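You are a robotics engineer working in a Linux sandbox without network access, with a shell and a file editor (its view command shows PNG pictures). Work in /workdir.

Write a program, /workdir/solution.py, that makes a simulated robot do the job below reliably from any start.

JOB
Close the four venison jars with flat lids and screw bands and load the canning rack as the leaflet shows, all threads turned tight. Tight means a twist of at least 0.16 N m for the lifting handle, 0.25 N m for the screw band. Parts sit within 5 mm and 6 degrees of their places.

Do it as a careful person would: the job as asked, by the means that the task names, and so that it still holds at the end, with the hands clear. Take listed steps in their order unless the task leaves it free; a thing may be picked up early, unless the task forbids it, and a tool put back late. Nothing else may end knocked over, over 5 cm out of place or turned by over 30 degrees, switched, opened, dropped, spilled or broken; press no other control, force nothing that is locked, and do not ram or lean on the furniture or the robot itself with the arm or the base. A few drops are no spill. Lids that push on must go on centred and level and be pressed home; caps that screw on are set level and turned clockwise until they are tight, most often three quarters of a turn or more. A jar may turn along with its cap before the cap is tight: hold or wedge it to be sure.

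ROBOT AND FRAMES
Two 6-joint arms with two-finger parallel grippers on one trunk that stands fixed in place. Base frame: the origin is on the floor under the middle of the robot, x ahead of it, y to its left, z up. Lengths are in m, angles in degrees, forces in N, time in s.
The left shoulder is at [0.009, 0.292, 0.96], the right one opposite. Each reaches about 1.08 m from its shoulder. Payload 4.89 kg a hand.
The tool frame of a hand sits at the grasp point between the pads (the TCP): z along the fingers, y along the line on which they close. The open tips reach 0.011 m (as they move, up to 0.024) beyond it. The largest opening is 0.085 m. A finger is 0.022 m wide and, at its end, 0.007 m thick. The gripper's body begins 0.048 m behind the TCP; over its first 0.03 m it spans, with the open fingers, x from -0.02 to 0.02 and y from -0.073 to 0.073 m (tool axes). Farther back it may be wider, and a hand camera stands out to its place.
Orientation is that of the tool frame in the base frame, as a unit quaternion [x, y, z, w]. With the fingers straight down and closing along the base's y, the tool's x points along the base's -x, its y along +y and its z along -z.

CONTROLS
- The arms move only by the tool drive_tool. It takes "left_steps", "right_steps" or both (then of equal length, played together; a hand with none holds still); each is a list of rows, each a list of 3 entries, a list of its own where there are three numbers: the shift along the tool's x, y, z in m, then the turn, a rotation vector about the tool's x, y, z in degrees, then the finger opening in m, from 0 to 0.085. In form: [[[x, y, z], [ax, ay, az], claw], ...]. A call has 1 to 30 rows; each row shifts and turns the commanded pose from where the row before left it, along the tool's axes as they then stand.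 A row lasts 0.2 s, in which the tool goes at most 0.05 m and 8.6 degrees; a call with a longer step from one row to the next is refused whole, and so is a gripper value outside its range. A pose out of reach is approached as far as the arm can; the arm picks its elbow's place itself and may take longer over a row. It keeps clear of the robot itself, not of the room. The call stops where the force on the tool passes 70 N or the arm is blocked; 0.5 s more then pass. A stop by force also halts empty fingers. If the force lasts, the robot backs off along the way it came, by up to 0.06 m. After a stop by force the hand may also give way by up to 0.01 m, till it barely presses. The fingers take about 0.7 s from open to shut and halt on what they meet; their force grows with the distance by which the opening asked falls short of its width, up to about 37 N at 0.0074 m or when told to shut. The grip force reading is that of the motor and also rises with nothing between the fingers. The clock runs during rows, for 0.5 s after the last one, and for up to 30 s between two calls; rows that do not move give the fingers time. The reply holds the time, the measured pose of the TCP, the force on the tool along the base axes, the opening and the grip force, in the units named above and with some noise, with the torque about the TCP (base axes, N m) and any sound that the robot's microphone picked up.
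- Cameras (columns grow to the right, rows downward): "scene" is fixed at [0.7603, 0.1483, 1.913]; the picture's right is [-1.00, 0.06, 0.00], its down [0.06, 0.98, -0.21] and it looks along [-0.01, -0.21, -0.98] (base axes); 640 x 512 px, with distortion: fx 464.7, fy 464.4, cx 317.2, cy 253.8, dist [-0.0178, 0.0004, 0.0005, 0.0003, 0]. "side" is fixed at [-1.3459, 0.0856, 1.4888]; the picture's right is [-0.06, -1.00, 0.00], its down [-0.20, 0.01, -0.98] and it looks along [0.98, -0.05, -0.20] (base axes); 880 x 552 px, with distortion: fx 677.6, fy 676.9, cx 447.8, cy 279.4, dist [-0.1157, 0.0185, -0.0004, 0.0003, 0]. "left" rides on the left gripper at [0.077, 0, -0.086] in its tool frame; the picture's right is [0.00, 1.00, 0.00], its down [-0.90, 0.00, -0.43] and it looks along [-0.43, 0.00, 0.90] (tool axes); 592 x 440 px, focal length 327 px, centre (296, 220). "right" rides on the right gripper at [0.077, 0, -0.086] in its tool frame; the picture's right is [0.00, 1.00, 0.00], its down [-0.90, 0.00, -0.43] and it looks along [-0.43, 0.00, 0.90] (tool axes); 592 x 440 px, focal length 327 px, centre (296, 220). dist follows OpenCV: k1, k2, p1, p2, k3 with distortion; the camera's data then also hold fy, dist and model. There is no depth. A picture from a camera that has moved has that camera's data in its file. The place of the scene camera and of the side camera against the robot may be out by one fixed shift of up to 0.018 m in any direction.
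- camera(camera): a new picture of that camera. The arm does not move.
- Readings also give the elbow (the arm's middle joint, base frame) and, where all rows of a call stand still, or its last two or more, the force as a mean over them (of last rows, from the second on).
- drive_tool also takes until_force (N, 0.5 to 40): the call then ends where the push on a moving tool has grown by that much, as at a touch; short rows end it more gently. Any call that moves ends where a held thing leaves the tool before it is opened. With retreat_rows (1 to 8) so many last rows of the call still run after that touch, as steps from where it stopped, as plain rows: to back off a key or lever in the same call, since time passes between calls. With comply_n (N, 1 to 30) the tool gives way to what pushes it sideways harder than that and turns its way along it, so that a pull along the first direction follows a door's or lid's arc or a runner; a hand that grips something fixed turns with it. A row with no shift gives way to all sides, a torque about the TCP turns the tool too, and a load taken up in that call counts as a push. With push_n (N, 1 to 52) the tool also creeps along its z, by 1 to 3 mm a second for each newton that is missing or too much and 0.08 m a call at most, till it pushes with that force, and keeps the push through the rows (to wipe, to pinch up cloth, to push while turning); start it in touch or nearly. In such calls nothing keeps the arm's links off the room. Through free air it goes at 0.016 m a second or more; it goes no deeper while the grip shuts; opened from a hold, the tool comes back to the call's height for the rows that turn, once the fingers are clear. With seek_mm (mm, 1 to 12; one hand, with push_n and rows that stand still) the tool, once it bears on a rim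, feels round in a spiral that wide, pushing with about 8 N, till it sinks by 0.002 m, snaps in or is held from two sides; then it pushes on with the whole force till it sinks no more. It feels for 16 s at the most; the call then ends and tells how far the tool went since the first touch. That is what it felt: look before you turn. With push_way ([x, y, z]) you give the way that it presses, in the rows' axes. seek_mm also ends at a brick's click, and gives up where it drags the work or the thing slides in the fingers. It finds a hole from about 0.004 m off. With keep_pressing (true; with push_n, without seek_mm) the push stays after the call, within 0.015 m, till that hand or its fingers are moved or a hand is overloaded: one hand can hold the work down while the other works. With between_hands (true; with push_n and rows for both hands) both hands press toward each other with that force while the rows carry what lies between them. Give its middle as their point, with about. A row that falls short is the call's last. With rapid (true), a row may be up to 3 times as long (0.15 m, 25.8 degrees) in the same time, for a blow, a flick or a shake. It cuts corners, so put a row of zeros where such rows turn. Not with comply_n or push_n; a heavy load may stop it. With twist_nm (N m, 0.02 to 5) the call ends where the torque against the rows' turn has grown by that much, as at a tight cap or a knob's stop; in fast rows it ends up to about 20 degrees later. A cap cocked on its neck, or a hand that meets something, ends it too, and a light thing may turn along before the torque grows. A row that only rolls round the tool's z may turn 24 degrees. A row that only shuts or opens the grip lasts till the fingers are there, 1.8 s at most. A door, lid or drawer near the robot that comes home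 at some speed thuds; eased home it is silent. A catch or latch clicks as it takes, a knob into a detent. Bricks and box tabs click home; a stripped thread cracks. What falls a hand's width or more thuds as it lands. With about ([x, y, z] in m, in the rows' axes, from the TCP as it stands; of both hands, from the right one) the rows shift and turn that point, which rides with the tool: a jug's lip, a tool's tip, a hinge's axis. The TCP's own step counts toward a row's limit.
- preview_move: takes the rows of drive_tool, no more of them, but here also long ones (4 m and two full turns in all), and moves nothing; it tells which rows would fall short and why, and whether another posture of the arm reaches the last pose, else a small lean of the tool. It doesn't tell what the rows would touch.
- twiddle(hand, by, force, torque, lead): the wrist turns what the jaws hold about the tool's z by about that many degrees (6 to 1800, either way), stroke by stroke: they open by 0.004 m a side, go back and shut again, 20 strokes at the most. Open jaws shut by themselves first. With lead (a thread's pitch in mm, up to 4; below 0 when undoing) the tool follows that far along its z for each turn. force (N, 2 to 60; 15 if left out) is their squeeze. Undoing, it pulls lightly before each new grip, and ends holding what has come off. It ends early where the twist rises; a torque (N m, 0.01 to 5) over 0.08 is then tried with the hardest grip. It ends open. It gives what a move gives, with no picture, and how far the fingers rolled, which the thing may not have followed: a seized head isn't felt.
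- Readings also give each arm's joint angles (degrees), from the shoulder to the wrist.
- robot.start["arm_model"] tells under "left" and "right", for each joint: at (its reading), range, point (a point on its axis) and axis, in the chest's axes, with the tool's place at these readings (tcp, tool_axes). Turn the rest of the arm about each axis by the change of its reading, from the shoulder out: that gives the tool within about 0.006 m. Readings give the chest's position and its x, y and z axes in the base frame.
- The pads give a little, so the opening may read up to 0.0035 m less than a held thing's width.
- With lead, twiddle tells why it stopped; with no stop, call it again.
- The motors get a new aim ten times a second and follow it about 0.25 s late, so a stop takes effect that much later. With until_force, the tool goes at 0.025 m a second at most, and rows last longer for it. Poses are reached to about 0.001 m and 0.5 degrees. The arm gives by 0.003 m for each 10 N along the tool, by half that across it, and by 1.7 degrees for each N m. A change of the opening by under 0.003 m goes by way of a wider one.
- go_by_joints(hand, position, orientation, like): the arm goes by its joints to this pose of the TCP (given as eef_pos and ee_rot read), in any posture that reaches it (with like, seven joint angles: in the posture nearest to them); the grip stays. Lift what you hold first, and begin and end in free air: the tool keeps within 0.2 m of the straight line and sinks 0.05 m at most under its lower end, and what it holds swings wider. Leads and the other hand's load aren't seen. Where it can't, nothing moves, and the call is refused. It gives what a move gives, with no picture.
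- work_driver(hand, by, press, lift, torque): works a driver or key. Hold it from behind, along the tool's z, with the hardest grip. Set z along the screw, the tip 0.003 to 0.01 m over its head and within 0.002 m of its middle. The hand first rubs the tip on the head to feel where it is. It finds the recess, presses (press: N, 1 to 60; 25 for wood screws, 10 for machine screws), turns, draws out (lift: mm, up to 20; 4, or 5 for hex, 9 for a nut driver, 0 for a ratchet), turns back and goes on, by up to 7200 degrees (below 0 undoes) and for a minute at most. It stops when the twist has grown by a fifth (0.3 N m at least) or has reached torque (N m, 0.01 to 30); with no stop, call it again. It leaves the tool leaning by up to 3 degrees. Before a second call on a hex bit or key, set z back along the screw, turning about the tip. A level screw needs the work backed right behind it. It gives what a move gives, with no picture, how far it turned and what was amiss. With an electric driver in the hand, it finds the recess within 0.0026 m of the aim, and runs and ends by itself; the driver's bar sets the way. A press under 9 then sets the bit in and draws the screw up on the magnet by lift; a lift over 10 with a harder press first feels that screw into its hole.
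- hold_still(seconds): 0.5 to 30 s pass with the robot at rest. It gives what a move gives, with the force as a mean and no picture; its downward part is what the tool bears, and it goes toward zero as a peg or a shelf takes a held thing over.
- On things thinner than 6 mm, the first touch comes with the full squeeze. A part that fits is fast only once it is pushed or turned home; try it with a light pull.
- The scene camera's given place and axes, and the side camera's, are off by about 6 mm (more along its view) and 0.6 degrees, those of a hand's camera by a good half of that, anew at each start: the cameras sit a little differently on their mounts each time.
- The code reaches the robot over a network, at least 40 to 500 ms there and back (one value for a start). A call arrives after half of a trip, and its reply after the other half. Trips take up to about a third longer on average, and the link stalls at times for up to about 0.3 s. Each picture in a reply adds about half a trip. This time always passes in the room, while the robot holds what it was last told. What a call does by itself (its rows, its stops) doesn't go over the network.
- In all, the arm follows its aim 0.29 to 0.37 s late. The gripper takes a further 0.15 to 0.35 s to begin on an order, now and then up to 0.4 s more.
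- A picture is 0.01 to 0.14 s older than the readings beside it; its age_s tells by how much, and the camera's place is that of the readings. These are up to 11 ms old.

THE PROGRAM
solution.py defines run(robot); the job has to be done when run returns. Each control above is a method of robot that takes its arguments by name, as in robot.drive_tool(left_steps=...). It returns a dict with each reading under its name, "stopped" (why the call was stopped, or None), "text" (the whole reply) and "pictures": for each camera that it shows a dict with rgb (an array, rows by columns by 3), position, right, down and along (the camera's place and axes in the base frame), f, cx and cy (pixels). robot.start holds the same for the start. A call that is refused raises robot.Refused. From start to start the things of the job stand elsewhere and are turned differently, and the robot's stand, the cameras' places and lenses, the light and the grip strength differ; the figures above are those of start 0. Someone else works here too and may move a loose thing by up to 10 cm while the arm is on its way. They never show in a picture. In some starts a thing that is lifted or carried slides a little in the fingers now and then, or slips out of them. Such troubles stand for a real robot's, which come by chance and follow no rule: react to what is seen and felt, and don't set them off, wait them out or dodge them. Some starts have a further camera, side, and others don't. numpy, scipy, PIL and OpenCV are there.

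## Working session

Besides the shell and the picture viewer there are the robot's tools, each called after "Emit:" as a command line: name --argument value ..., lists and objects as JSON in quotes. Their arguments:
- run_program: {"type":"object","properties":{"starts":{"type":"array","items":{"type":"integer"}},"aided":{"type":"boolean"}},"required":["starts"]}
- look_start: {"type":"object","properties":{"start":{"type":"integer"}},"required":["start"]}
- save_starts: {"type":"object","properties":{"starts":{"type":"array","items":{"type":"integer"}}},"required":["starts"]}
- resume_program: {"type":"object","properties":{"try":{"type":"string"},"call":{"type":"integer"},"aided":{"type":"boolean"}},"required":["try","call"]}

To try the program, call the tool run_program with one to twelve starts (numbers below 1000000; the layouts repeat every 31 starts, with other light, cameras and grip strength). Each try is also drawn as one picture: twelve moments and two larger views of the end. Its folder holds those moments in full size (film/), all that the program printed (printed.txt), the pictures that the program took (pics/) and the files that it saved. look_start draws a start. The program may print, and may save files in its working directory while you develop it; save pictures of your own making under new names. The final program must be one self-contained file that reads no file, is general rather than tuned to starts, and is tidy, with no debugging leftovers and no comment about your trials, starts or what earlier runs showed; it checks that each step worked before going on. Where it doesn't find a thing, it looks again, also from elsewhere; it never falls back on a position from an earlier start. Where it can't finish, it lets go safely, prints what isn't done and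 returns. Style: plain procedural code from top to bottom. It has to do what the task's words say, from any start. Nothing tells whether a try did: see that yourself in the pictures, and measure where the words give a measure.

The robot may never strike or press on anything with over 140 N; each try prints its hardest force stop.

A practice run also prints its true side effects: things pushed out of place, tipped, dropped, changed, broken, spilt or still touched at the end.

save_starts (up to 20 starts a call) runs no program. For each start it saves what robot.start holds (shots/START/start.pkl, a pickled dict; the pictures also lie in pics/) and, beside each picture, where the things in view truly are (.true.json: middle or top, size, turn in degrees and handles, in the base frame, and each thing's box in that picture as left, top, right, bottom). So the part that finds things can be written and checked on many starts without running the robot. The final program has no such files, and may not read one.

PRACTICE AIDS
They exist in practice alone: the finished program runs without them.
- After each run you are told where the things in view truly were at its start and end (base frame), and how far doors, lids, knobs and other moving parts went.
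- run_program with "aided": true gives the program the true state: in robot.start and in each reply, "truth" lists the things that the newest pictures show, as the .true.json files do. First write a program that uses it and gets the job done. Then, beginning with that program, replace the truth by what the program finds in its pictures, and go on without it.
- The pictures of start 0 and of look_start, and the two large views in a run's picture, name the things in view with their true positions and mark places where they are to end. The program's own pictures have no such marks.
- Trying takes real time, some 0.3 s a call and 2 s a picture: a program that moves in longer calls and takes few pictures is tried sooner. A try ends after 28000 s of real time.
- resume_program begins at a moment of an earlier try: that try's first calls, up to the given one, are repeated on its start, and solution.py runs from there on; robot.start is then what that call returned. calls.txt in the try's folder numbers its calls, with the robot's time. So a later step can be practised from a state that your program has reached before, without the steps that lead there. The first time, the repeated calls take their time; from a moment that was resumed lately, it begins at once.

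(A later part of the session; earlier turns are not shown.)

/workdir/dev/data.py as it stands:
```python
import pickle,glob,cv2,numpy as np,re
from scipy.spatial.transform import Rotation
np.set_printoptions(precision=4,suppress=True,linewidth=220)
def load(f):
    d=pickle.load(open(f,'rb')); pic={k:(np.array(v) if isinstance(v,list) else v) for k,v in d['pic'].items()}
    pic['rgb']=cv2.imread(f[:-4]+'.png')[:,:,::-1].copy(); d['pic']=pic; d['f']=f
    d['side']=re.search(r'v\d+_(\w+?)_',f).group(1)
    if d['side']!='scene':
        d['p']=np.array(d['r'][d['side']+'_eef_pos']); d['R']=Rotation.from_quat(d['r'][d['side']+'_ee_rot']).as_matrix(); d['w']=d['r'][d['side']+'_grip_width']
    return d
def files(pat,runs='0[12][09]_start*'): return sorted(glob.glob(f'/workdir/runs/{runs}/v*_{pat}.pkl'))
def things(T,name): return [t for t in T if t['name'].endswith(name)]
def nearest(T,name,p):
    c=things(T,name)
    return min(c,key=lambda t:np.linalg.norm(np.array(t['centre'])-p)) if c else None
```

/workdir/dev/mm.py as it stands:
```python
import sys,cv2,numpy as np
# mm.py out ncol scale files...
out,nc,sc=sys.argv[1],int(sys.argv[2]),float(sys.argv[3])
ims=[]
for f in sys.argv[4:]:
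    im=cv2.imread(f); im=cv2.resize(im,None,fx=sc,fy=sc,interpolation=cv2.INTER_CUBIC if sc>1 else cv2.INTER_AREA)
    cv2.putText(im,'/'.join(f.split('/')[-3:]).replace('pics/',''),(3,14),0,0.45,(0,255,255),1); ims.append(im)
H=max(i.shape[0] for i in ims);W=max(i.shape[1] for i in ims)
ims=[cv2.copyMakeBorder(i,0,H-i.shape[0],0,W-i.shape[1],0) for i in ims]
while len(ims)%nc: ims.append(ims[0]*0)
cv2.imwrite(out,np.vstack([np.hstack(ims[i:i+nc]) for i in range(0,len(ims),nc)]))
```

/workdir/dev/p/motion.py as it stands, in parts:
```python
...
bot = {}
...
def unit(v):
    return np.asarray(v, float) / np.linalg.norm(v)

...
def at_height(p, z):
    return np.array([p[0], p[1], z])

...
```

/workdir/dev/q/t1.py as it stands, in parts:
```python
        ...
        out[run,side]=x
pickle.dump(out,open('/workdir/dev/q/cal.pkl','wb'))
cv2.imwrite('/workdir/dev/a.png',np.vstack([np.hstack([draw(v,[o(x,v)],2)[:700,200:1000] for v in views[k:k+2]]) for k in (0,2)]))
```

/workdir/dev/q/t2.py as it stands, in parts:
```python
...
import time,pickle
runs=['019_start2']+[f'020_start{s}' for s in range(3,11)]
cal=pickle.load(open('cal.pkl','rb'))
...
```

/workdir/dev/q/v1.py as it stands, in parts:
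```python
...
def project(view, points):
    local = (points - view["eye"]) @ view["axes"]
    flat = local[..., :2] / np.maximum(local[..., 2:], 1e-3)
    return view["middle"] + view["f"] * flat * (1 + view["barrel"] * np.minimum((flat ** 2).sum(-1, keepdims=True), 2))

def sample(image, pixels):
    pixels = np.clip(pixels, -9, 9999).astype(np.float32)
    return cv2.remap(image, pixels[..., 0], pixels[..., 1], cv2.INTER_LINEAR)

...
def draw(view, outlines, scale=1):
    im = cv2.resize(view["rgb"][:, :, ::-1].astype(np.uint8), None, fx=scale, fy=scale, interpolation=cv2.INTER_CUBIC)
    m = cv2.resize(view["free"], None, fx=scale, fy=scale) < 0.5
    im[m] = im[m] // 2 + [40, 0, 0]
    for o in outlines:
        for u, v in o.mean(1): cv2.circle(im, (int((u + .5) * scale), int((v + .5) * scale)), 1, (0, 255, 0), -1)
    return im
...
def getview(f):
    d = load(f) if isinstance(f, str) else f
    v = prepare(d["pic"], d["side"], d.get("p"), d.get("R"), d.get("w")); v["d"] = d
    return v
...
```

View /workdir/start0/pics/000_scene.png

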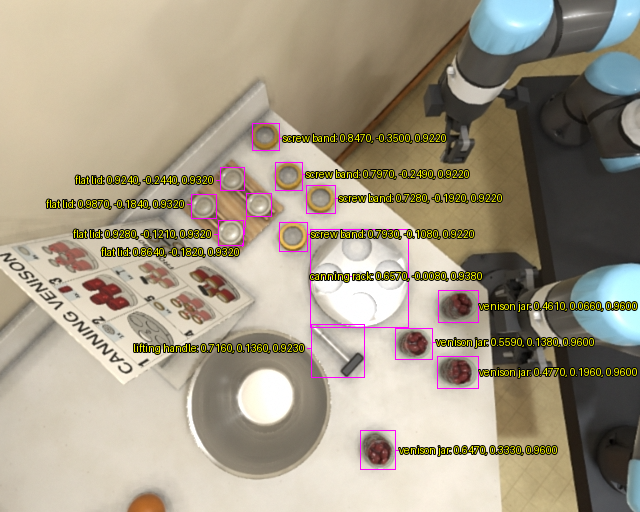

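```bash
cd /workdir/runs/020_start5; python ../../dev/mm.py ../../dev/a.png 3 1 v001*.png v014*.png v015*.png v016*.png v017*.png v018*.png v019*.png v032*.png v036*.png; python ../../dev/mm.py ../../dev/b.png 3 1 v039*.png v040*.png v041*.png v042*.png v043*.png v059*.png v060*.png v061*.png v062*.png v063*.png v064*.png v038*.png
```

```text
(no output)
```

View /workdir/dev/a.png

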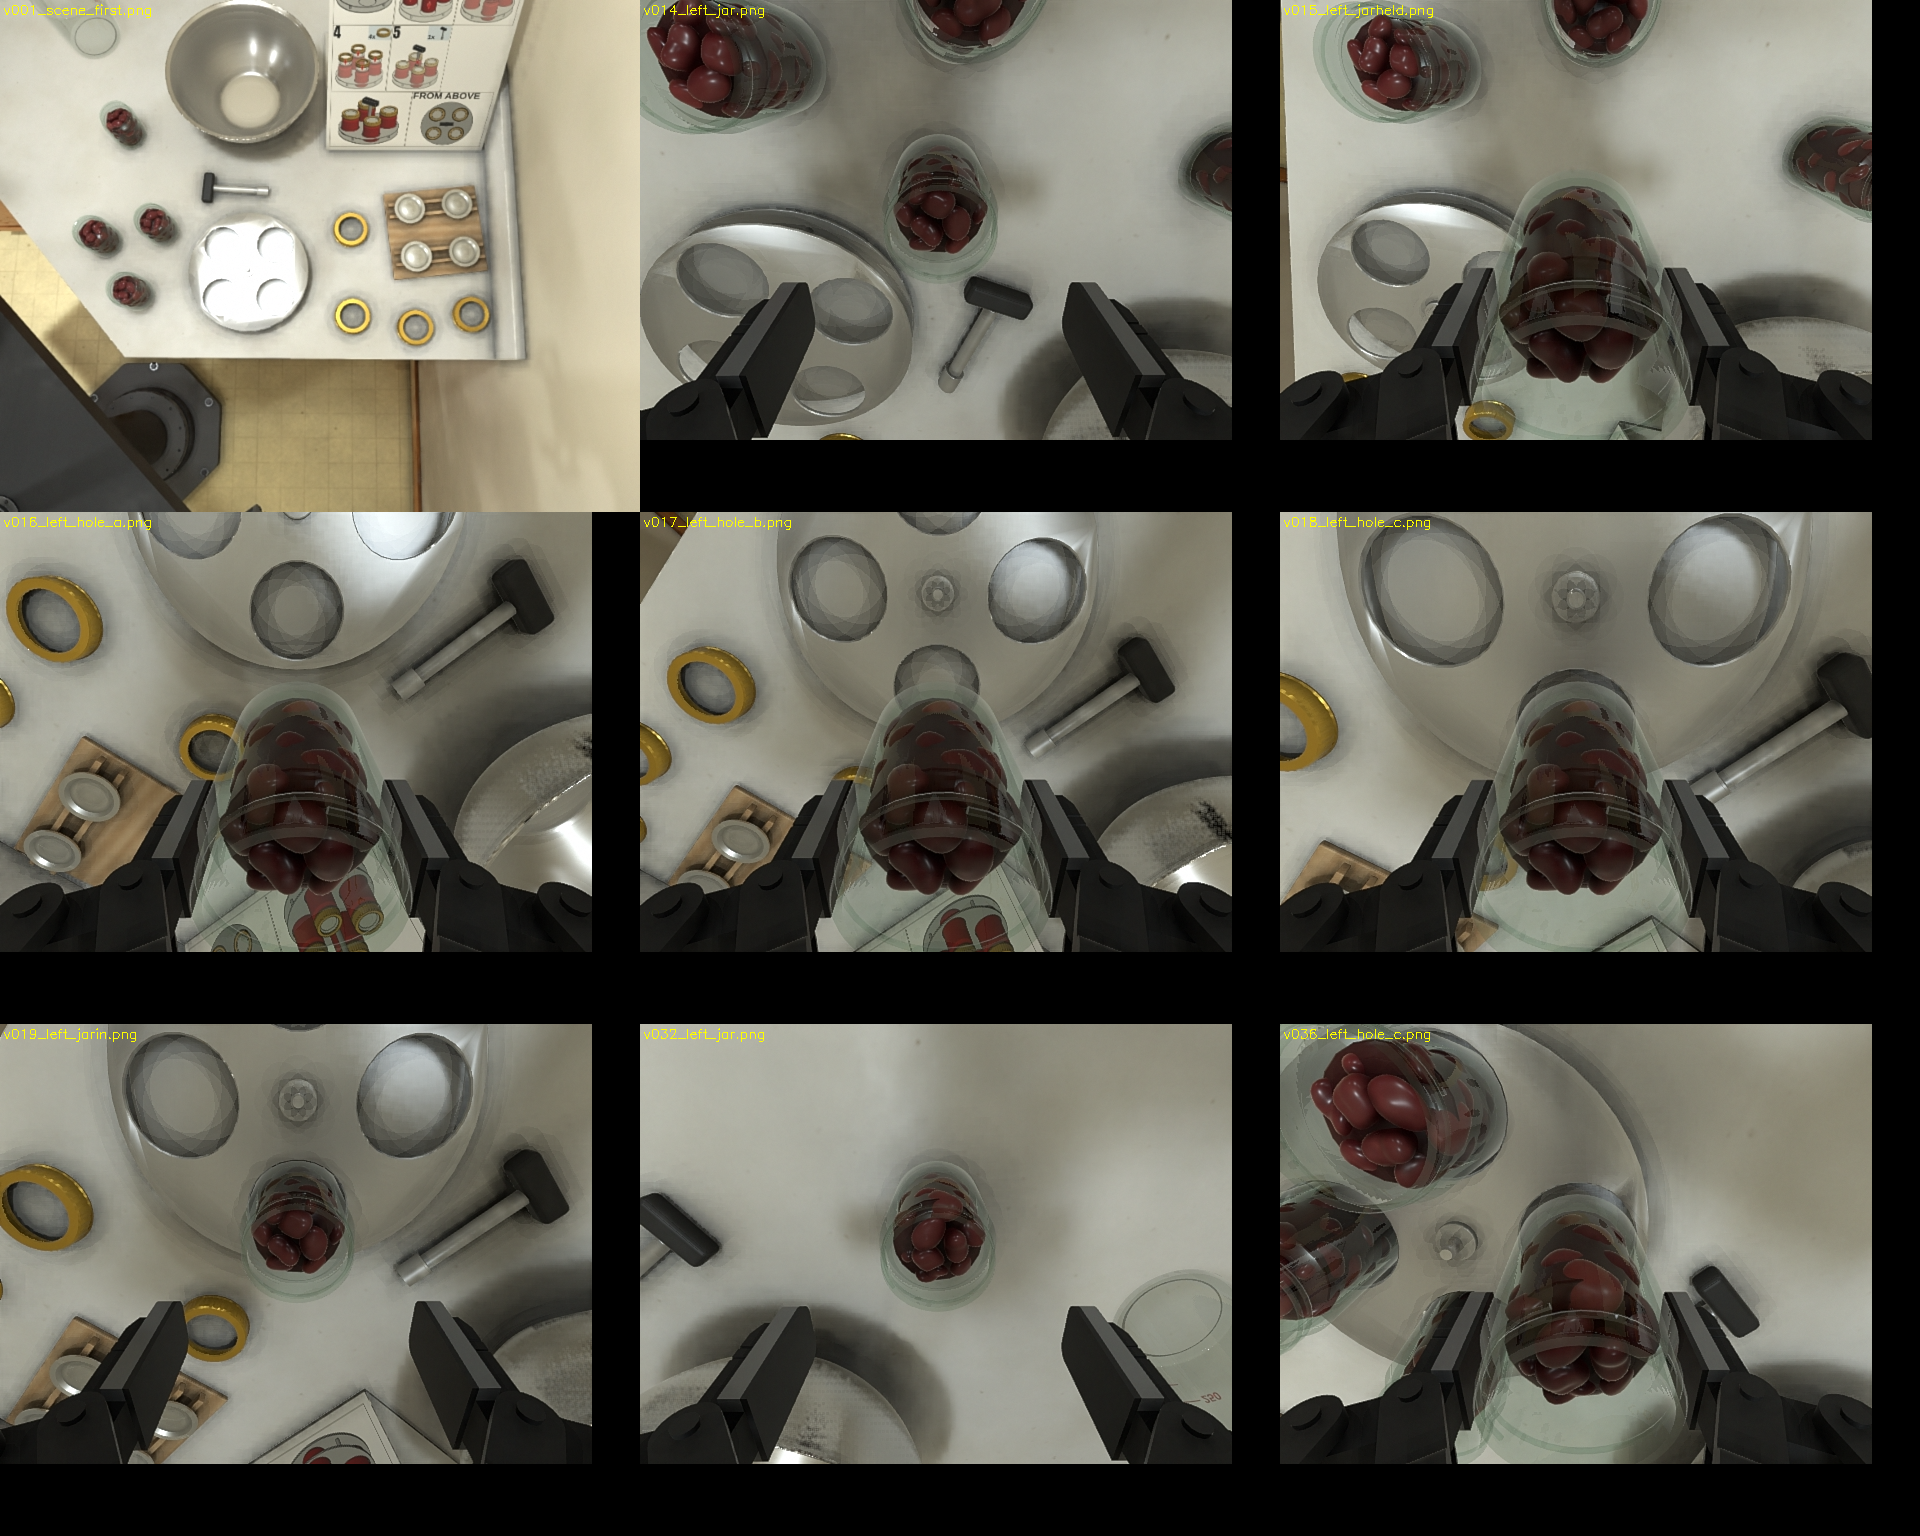

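View /workdir/dev/b.png

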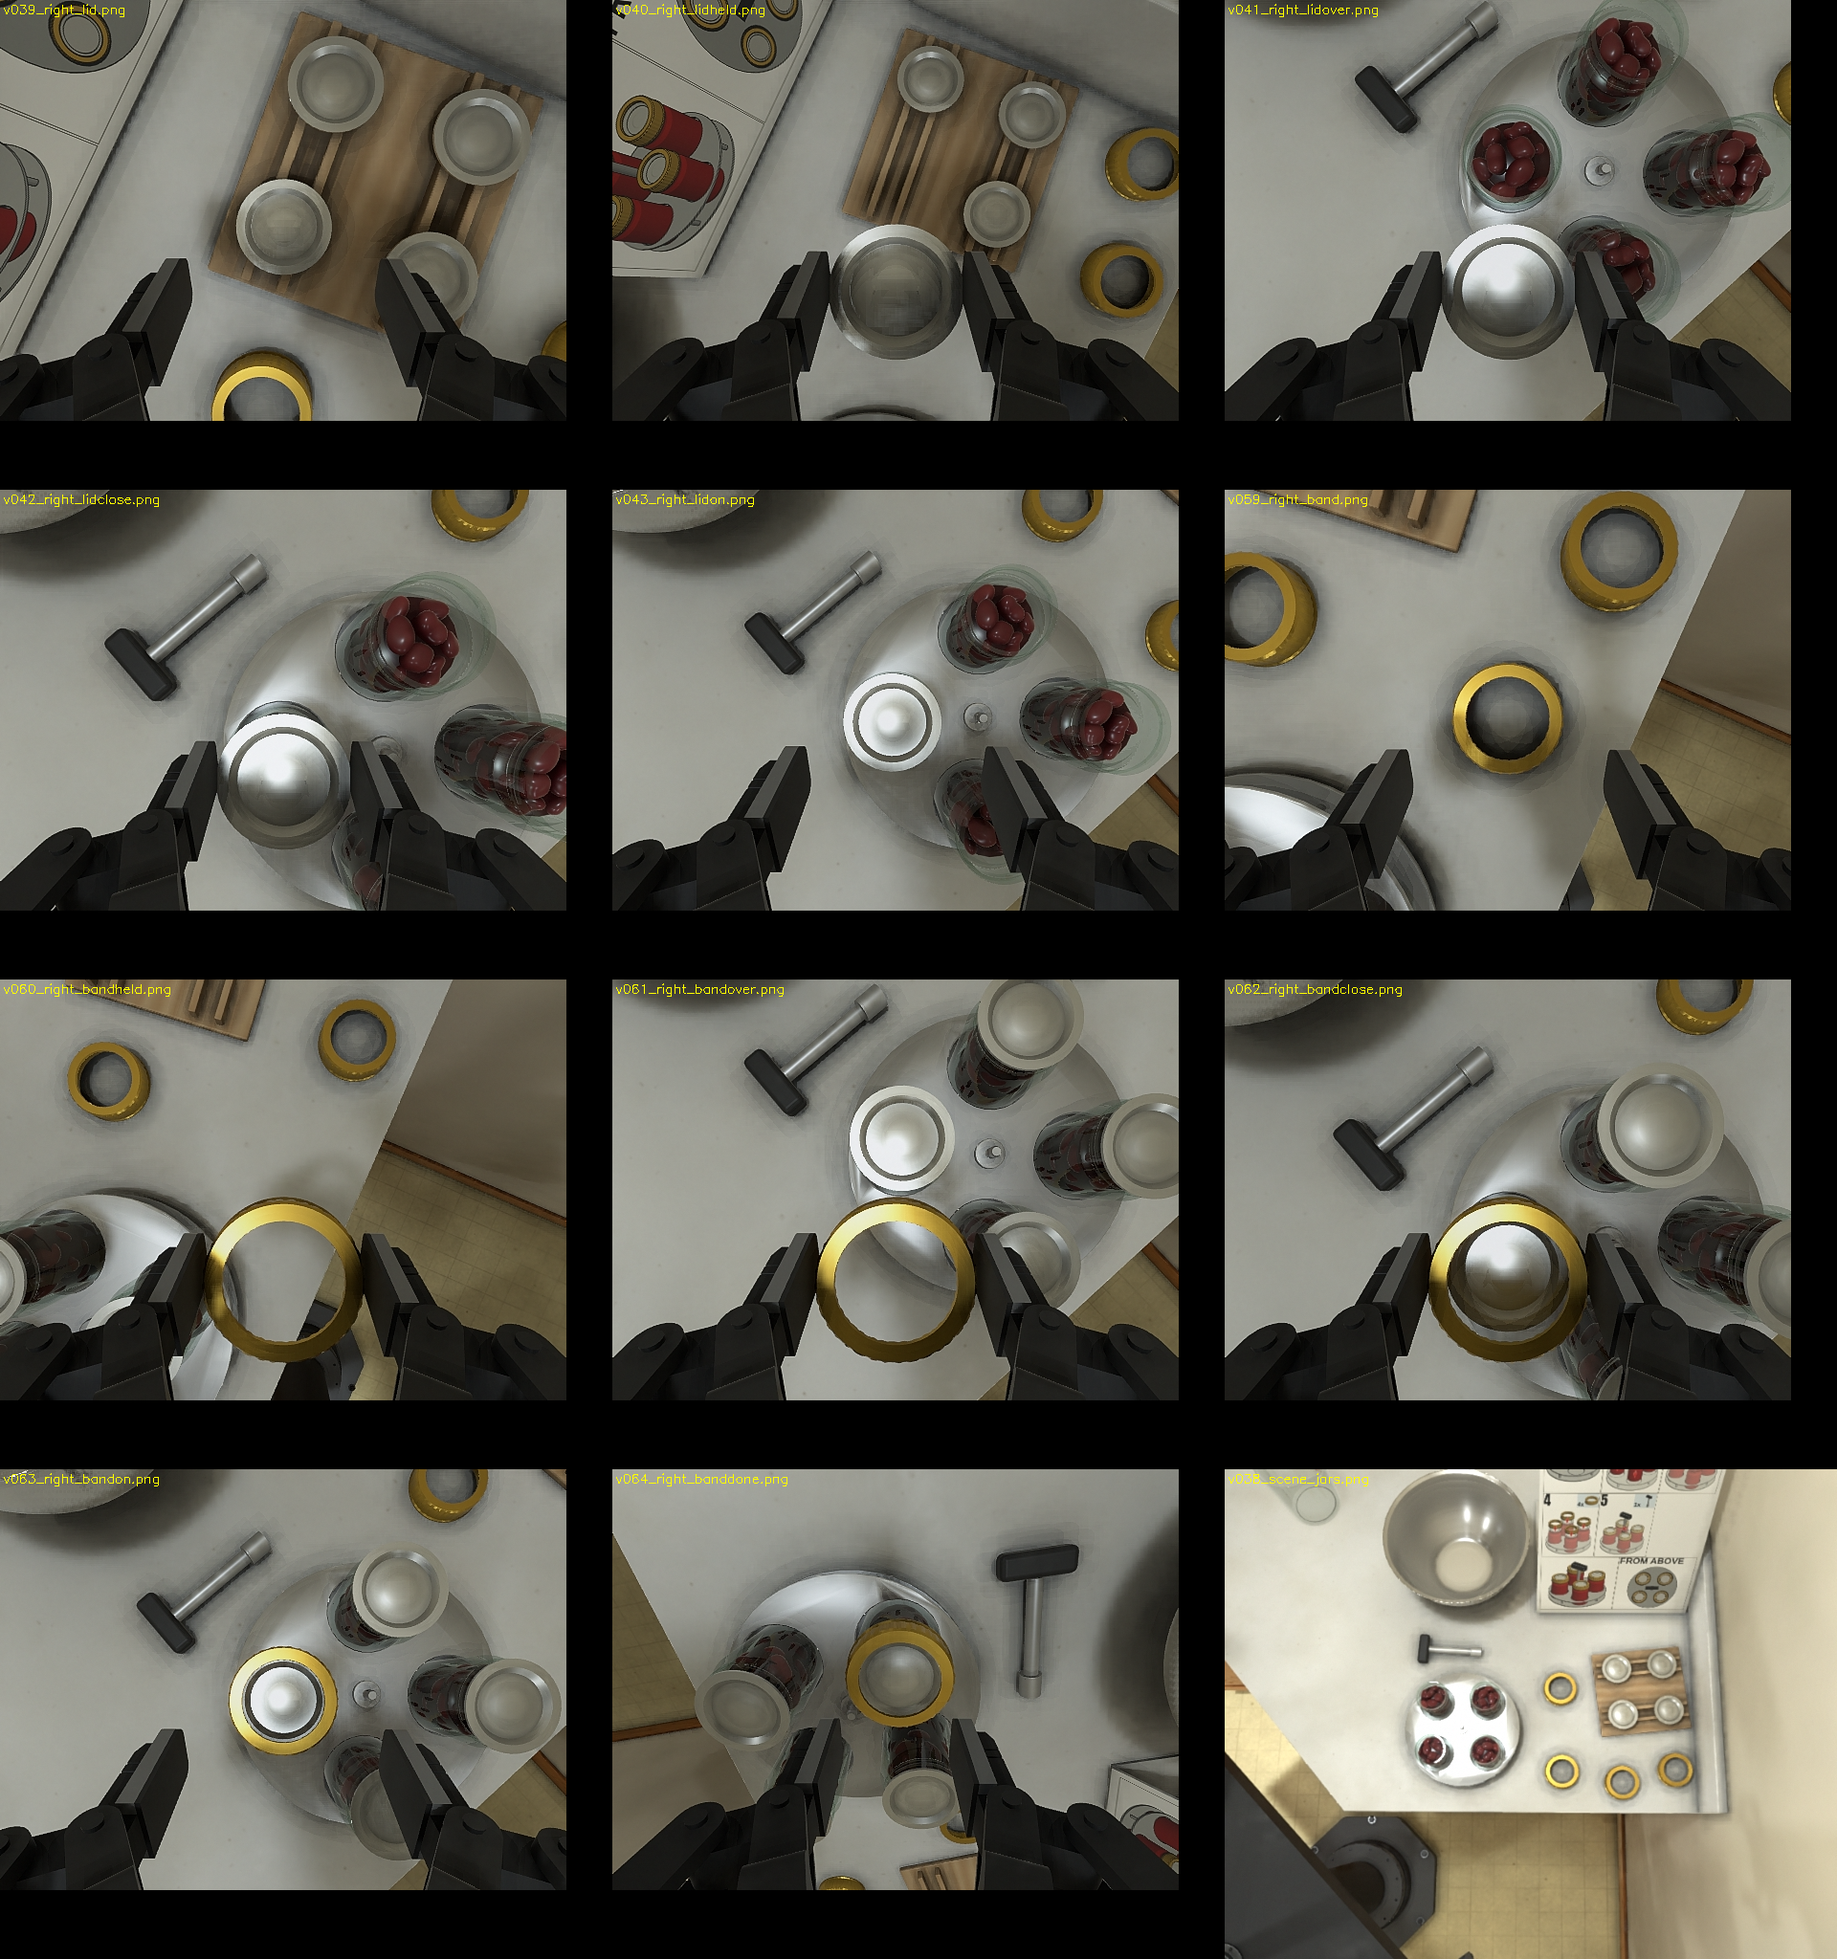

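```bash
cd /workdir/dev/q; cat > cv.py <<'EOF'
from v1 import *
import pickle,re
CAL=pickle.load(open('/workdir/dev/q/cal.pkl','rb'))
RUNS=['019_start2']+[f'020_start{s}' for s in range(3,11)]
def cview(f):
    run=f.split('/')[-2]
    for s in('left','right'): bot['mount'][s]=CAL[run,s][4:]
    v=getview(f); v['run']=run; v['name']=run[-6:]+' '+f.split('/')[-1][:-4]; return v
def crop(v,outs,c,half=110,scale=3,txt=''):
    im=draw(v,outs,scale); u=project(v,np.array(c,float))
    M=np.float32([[1,0,-(u[0]-half)*scale],[0,1,-(u[1]-half)*scale]])
    im=cv2.warpAffine(im,M,(int(2*half*scale),)*2)
    cv2.putText(im,v['name']+' '+txt,(3,14),0,0.45,(0,255,255),1); return im
def sheet(ims,nc,out='/workdir/dev/a.png'):
    ims=list(ims)
    while len(ims)%nc: ims.append(ims[0]*0)
    cv2.imwrite(out,np.vstack([np.hstack(ims[i:i+nc]) for i in range(0,len(ims),nc)]))
EOF
cat > t4.py <<'EOF'
from cv import *
ims=[]
for f in [files('jar',r)[1] for r in RUNS[:4]]+files('jar','020_start3')[2:4]+[files('lidover',r)[0] for r in RUNS[:3]]:
    v=cview(f); t=nearest(v['d']['truth'],'jar',v['d']['p']+ (0.06*unit(at_height(v['d']['R'][:,2],0)) if 'lid' in f else 0)); c=np.array(t['centre']); print(t)
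    ims.append(crop(v,[],c,90,3.5))
sheet(ims,3)
EOF
python t4.py
```

```text
{'name': 'venison jar', 'centre': [0.383, 0.074, 0.96], 'size': [0.06, 0.06, 0.092], 'yaw': -54.0, 'tilt': 0, 'foot_top_z': [0.914, 1.006]}
{'name': 'venison jar', 'centre': [0.466, 0.101, 0.96], 'size': [0.06, 0.06, 0.092], 'yaw': -174.0, 'tilt': 0, 'foot_top_z': [0.914, 1.006]}
{'name': 'venison jar', 'centre': [0.495, 0.127, 0.96], 'size': [0.06, 0.06, 0.092], 'yaw': -28.0, 'tilt': 0, 'foot_top_z': [0.914, 1.006]}
{'name': 'venison jar', 'centre': [0.397, 0.096, 0.96], 'size': [0.06, 0.06, 0.092], 'yaw': -43.0, 'tilt': 0, 'foot_top_z': [0.914, 1.006]}
{'name': 'venison jar', 'centre': [0.616, 0.273, 0.96], 'size': [0.06, 0.06, 0.092], 'yaw': 140.0, 'tilt': 0, 'foot_top_z': [0.914, 1.006]}
{'name': 'venison jar', 'centre': [0.504, 0.251, 0.96], 'size': [0.06, 0.06, 0.092], 'yaw': 70.0, 'tilt': 0, 'foot_top_z': [0.914, 1.006]}
{'name': 'venison jar', 'centre': [0.582, 0.051, 0.966], 'size': [0.06, 0.06, 0.092], 'yaw': -178.0, 'tilt': 0, 'foot_top_z': [0.92, 1.012]}
{'name': 'venison jar', 'centre': [0.686, 0.089, 0.966], 'size': [0.06, 0.06, 0.092], 'yaw': 74.0, 'tilt': 0, 'foot_top_z': [0.92, 1.012]}
{'name': 'venison jar', 'centre': [0.666, 0.065, 0.966], 'size': [0.06, 0.06, 0.092], 'yaw': 146.0, 'tilt': 0, 'foot_top_z': [0.92, 1.012]}
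```

View /workdir/dev/a.png

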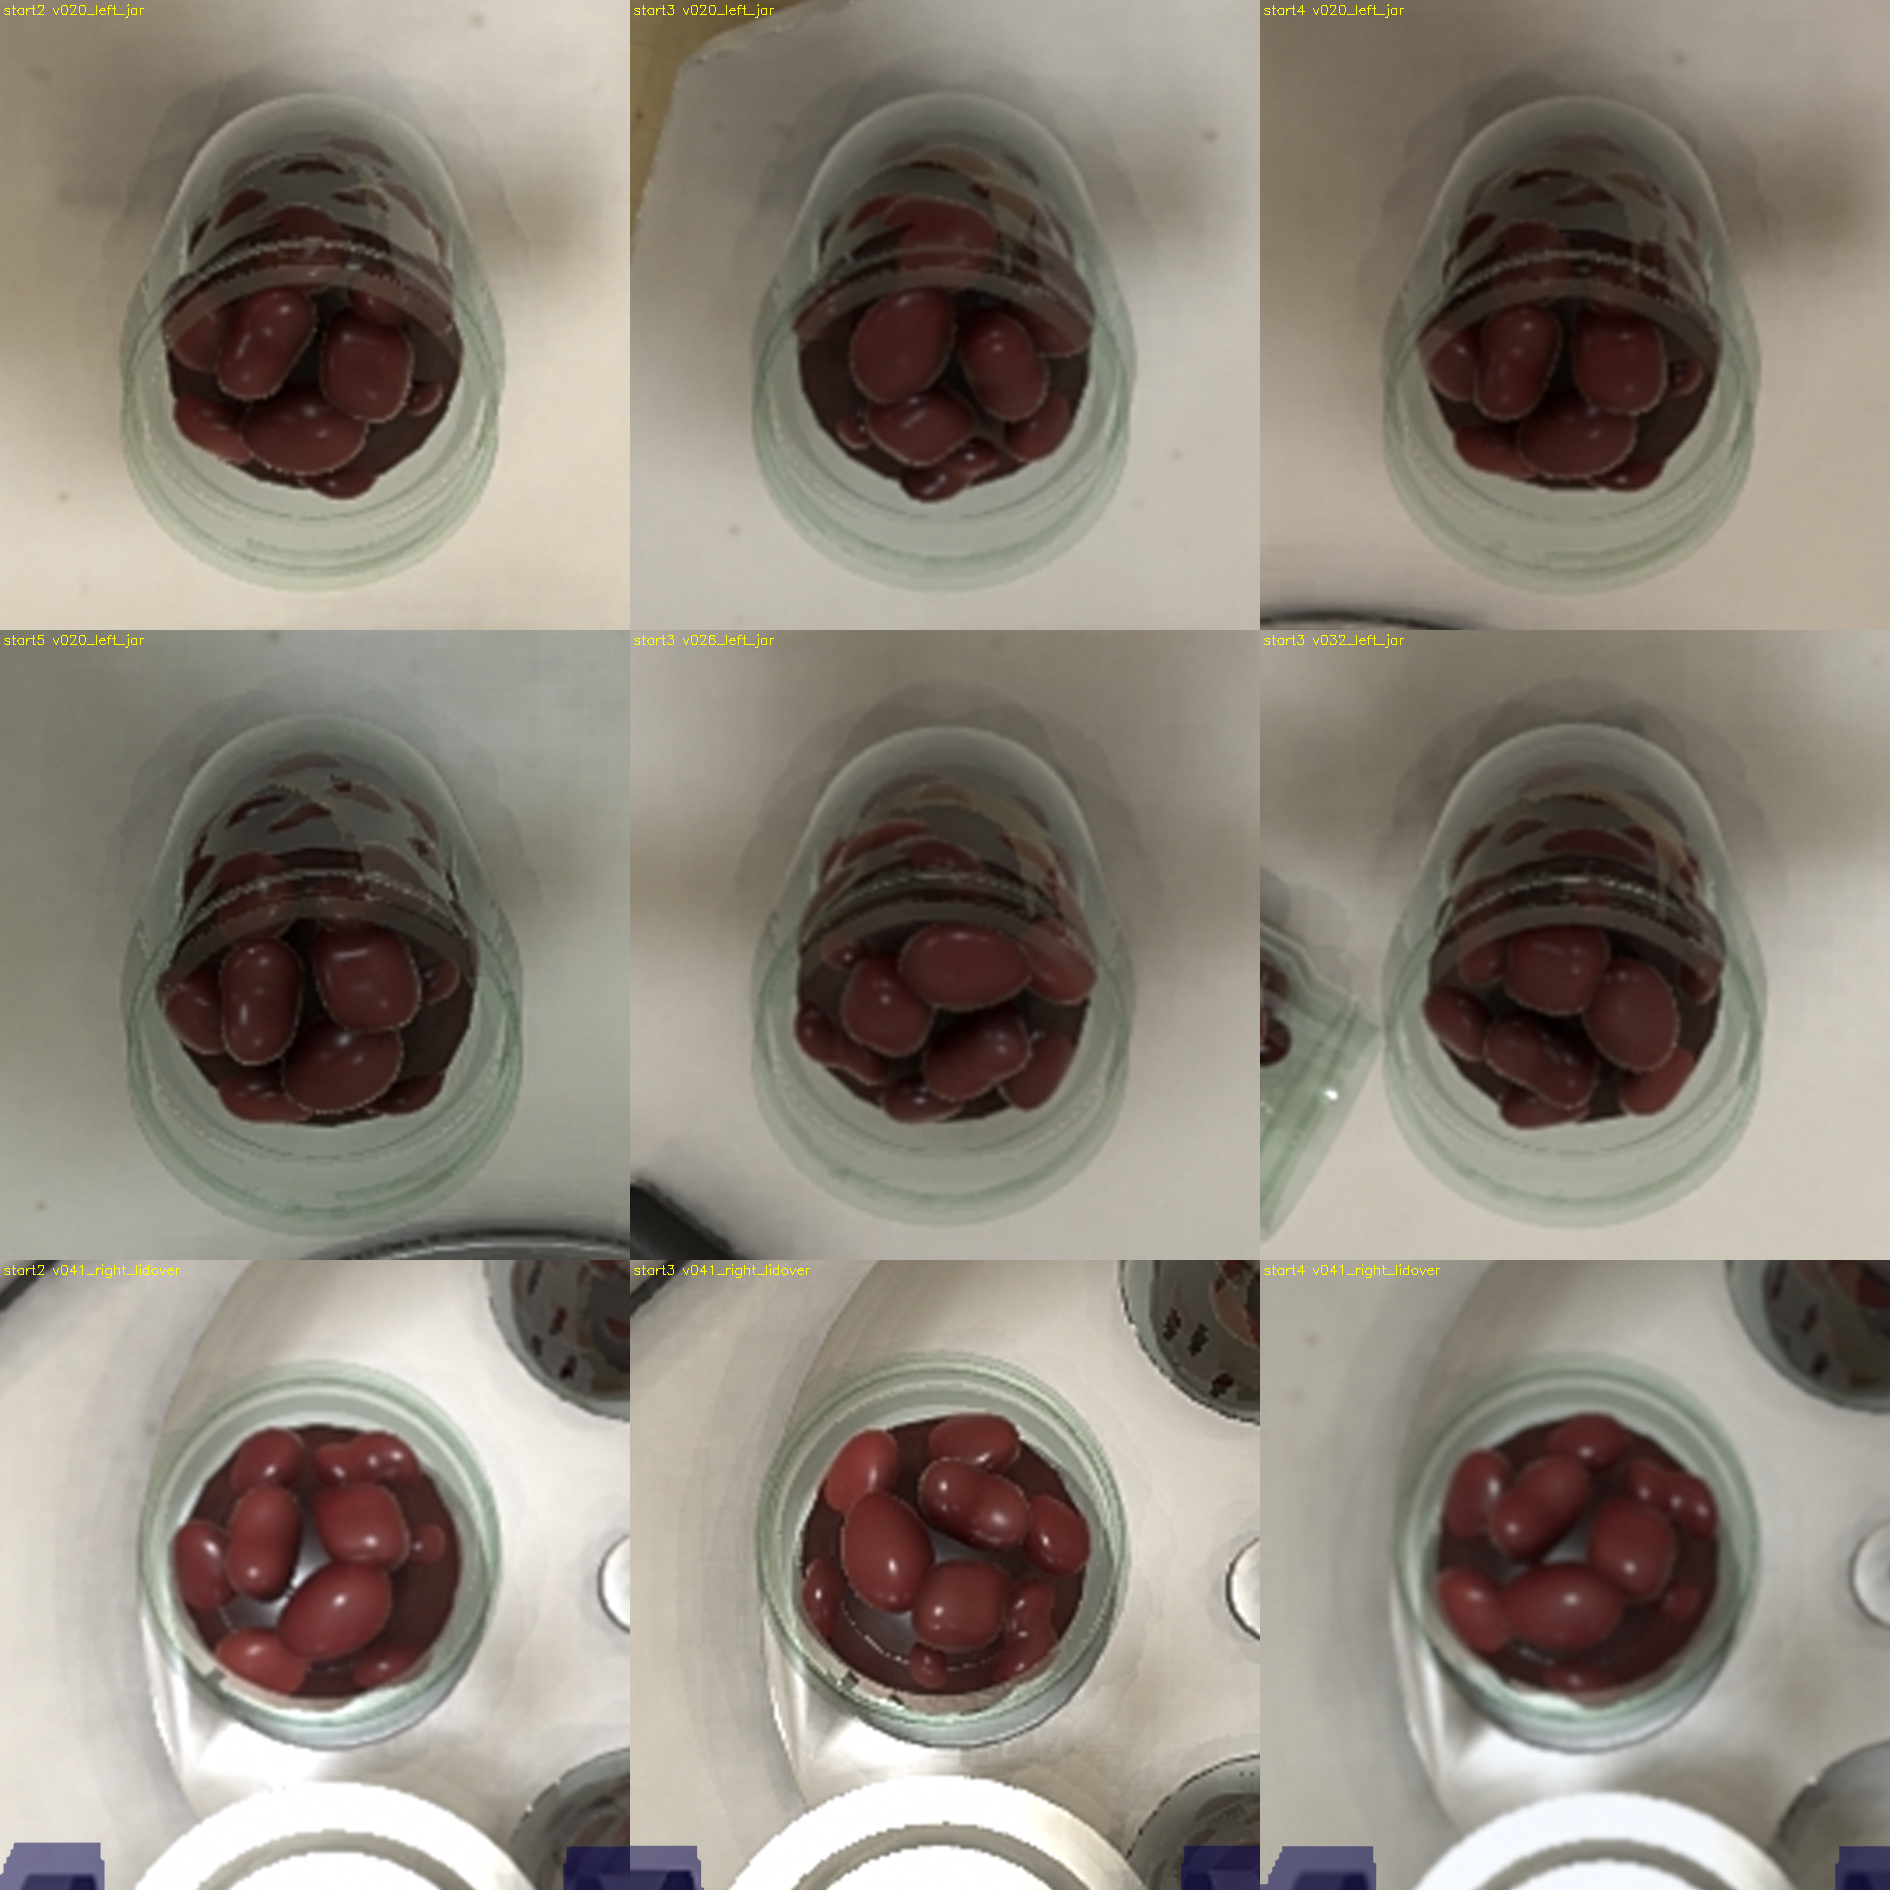

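```bash
cd /workdir/dev/q; cat > t5.py <<'EOF'
from cv import *
import sys
def acc(name,pats,rs,zs,cond=lambda t,v:True,part=None):
    A=np.zeros((len(zs),len(rs))); N=np.zeros_like(A); n=0
    an=np.arange(72)*2*np.pi/72
    for pat in pats:
      for f in files(pat):
        v=cview(f)
        gx=cv2.Sobel(v['light'],-1,1,0)/8; gy=cv2.Sobel(v['light'],-1,0,1)/8
        for t in things(v['d']['truth'],name):
            if t['tilt']>0 or not cond(t,v): continue
            c=at_height(t['centre'],t['foot_top_z'][0]); u=project(v,c)
            if not(60<u[0]<530 and 50<u[1]<330) or np.linalg.norm(c-v['eye'])>0.33: continue
            n+=1
            toward=np.arctan2(*(v['eye']-c)[1::-1])
            a=an if part is None else toward+np.radians(np.linspace(*part,24))
            def P(a): return project(v,c+np.stack(np.broadcast_arrays(rs[None,:,None]*np.cos(a),rs[None,:,None]*np.sin(a),zs[:,None,None]),-1)).reshape(len(zs),-1,2)
            p0=P(a); tg=P(a+0.01)-p0; tg/=np.linalg.norm(tg,axis=2,keepdims=True)
            X,Y=sample(gx,p0),sample(gy,p0); fr=sample(v['free'],p0)>0.99
            nn=((X*tg[...,1:]-Y*tg[...,:1])**2).sum(2); tt=((X*tg[...,:1]+Y*tg[...,1:])**2).sum(2)
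            s=(nn-tt)/(nn+tt+0.02**2)*fr
            A+=s.reshape(len(zs),len(rs),-1).sum(2); N+=fr.reshape(len(zs),len(rs),-1).sum(2)
    print(name,n); return A/np.maximum(N,1)
def show(A,rs,zs,k=4):
    im=cv2.applyColorMap(np.clip(A[::-1]*300,0,255).astype(np.uint8),cv2.COLORMAP_TURBO); im=cv2.resize(im,None,fx=k,fy=k,interpolation=0)
    for r in range(int(rs[0]*1000)+1,int(rs[-1]*1000)+1):
        if r%5==0: x=int((r/1000-rs[0])/(rs[1]-rs[0])*k+k/2); cv2.line(im,(x,0),(x,8),(255,255,255)); cv2.putText(im,str(r),(x-8,20),0,0.4,(255,255,255))
    for z in range(int(zs[0]*1000)+1,int(zs[-1]*1000)+1):
        if z%5==0: y=im.shape[0]-int((z/1000-zs[0])/(zs[1]-zs[0])*k+k/2); cv2.line(im,(0,y),(8,y),(255,255,255)); cv2.putText(im,str(z),(10,y+4),0,0.4,(255,255,255))
    from scipy.ndimage import maximum_filter
    pk=np.argwhere((A==maximum_filter(A,5))&(A>0.15)); print([(round(rs[j]*1000,1),round(zs[i]*1000,1),round(A[i,j],2)) for i,j in sorted(pk,key=lambda ij:-A[tuple(ij)])[:8]])
    return im
if __name__=='__main__':
    np.set_printoptions(legacy='1.25')
    rs=np.arange(0.015,0.036,0.00025); zs=np.arange(-0.005,0.1,0.0005)
    ims=[show(acc('jar',['jar','cal?','jarin','lidover'],rs,zs,lambda t,v:t['centre'][2]<0.97 and (t['centre'][2]<0.962 or 'lidover' not in v['name'] or 'v041' in v['name']),part),rs,zs,5) for part in (None,(-60,60),(120,240),(60,120))]
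    sheet(ims,4)
EOF
time python t5.py
```

```text
jar 183
[(23.5, 66.5, 0.66), (27.3, 85.0, 0.54), (25.5, 92.5, 0.54), (23.0, 92.0, 0.53), (25.3, 84.0, 0.49), (24.0, 94.5, 0.47), (23.0, 78.0, 0.46), (22.8, 75.0, 0.45)]
jar 183
[(23.5, 7.5, 0.8), (28.0, 15.0, 0.71), (26.3, 6.0, 0.68), (30.5, 20.5, 0.68), (23.0, 92.0, 0.57), (30.0, 3.5, 0.56), (24.5, 82.5, 0.54), (24.0, 81.0, 0.53)]
jar 183
[(23.5, 66.0, 0.76), (26.0, 91.5, 0.64), (25.5, 87.5, 0.57), (20.5, 96.0, 0.56), (26.5, 86.0, 0.56), (23.0, 92.0, 0.55), (24.0, 86.0, 0.52), (26.5, 72.0, 0.46)]
jar 183
[(23.5, 66.5, 0.74), (30.3, 69.5, 0.63), (27.3, 84.5, 0.62), (26.5, 90.5, 0.61), (22.8, 74.5, 0.53), (29.0, 35.0, 0.52), (29.3, 41.5, 0.51), (29.3, 45.0, 0.51)]
real	2m45.899s
user	2m45.840s
sys	0m5.929s
```

View /workdir/dev/a.png

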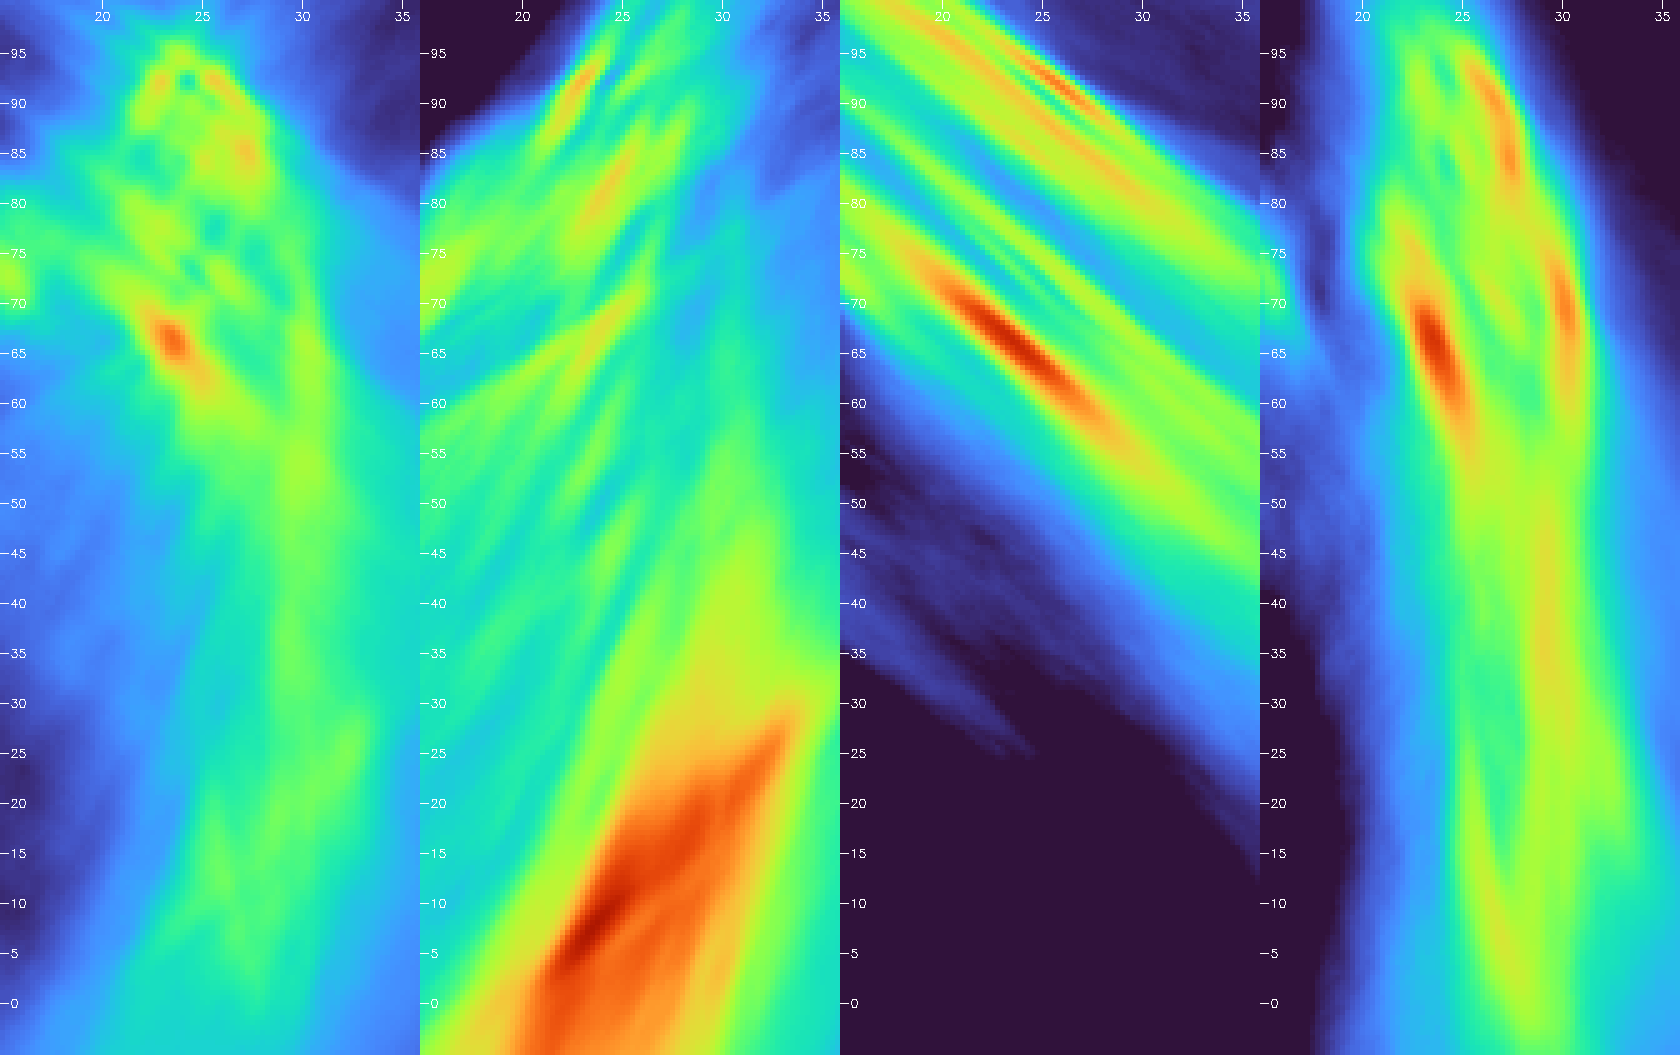

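```bash
cd /workdir; python dev/mm.py dev/a.png 5 0.62 $(for i in $(seq 11 30); do echo shots/$i/pics/000_scene.png; done); python - <<'EOF'
import json,collections
for i in range(31):
    T=json.load(open(f'/workdir/shots/{i}/pics/000_scene.true.json'))
    if i==0: print(T.keys())
    print(i,dict(collections.Counter(t['name'] for t in T['things'])))
EOF
```

```text
dict_keys(['time_s', 'things'])
0 {'canning rack': 1, 'venison jar': 4, 'flat lid': 4, 'lifting handle': 1, 'screw band': 4}
1 {'canning rack': 1, 'venison jar': 4, 'flat lid': 4, 'lifting handle': 1, 'screw band': 4}
2 {'canning rack': 1, 'venison jar': 4, 'flat lid': 4, 'lifting handle': 1, 'screw band': 4, 'ribbed draining board': 1, 'steel mixing bowl': 1}
3 {'canning rack': 1, 'venison jar': 4, 'flat lid': 4, 'lifting handle': 1, 'screw band': 4}
4 {'canning rack': 1, 'venison jar': 4, 'flat lid': 4, 'lifting handle': 1, 'screw band': 4}
5 {'canning rack': 1, 'venison jar': 4, 'flat lid': 4, 'lifting handle': 1, 'screw band': 4}
6 {'canning rack': 1, 'venison jar': 4, 'flat lid': 4, 'lifting handle': 1, 'screw band': 4}
7 {'canning rack': 1, 'venison jar': 4, 'flat lid': 4, 'lifting handle': 1, 'screw band': 4, 'steel mixing bowl': 1}
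8 {'canning rack': 1, 'venison jar': 4, 'flat lid': 4, 'lifting handle': 1, 'screw band': 4}
9 {'canning rack': 1, 'venison jar': 4, 'flat lid': 4, 'lifting handle': 1, 'screw band': 4, 'steel mixing bowl': 1}
10 {'canning rack': 1, 'venison jar': 4, 'flat lid': 4, 'lifting handle': 1, 'screw band': 4, 'steel mixing bowl': 1}
11 {'canning rack': 1, 'venison jar': 4, 'flat lid': 4, 'lifting handle': 1, 'screw band': 4, 'steel mixing bowl': 1}
12 {'canning rack': 1, 'venison jar': 4, 'flat lid': 4, 'lifting handle': 1, 'screw band': 4}
13 {'canning rack': 1, 'venison jar': 4, 'flat lid': 4, 'lifting handle': 1, 'screw band': 4, 'steel mixing bowl': 1}
14 {'canning rack': 1, 'venison jar': 4, 'flat lid': 4, 'lifting handle': 1, 'screw band': 4, 'steel mixing bowl': 1}
15 {'canning rack': 1, 'venison jar': 4, 'flat lid': 4, 'lifting handle': 1, 'screw band': 4}
16 {'canning rack': 1, 'venison jar': 4, 'flat lid': 4, 'lifting handle': 1, 'screw band': 4}
17 {'canning rack': 1, 'venison jar': 4, 'flat lid': 4, 'lifting handle': 1, 'screw band': 4}
18 {'canning rack': 1, 'venison jar': 4, 'flat lid': 4, 'lifting handle': 1, 'screw band': 4}
19 {'canning rack': 1, 'venison jar': 4, 'flat lid': 4, 'lifting handle': 1, 'screw band': 4}
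20 {'canning rack': 1, 'venison jar': 4, 'flat lid': 4, 'lifting handle': 1, 'screw band': 4}
21 {'canning rack': 1, 'venison jar': 4, 'flat lid': 4, 'lifting handle': 1, 'screw band': 4, 'steel mixing bowl': 1, 'ribbed draining board': 1}
22 {'canning rack': 1, 'venison jar': 4, 'flat lid': 4, 'lifting handle': 1, 'screw band': 4, 'steel mixing bowl': 1}
23 {'canning rack': 1, 'venison jar': 4, 'flat lid': 4, 'lifting handle': 1, 'screw band': 4, 'steel mixing bowl': 1, 'ribbed draining board': 1}
24 {'canning rack': 1, 'venison jar': 4, 'flat lid': 4, 'lifting handle': 1, 'screw band': 4}
25 {'canning rack': 1, 'venison jar': 4, 'flat lid': 4, 'lifting handle': 1, 'screw band': 4, 'steel mixing bowl': 1, 'ribbed draining board': 1}
26 {'canning rack': 1, 'venison jar': 4, 'flat lid': 4, 'lifting handle': 1, 'screw band': 4}
27 {'canning rack': 1, 'venison jar': 4, 'flat lid': 4, 'lifting handle': 1, 'screw band': 4, 'steel mixing bowl': 1}
28 {'canning rack': 1, 'venison jar': 4, 'flat lid': 4, 'lifting handle': 1, 'screw band': 4, 'steel mixing bowl': 1}
29 {'canning rack': 1, 'venison jar': 4, 'flat lid': 4, 'lifting handle': 1, 'screw band': 4, 'steel mixing bowl': 1}
30 {'canning rack': 1, 'venison jar': 4, 'flat lid': 4, 'lifting handle': 1, 'screw band': 4, 'steel mixing bowl': 1}
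```

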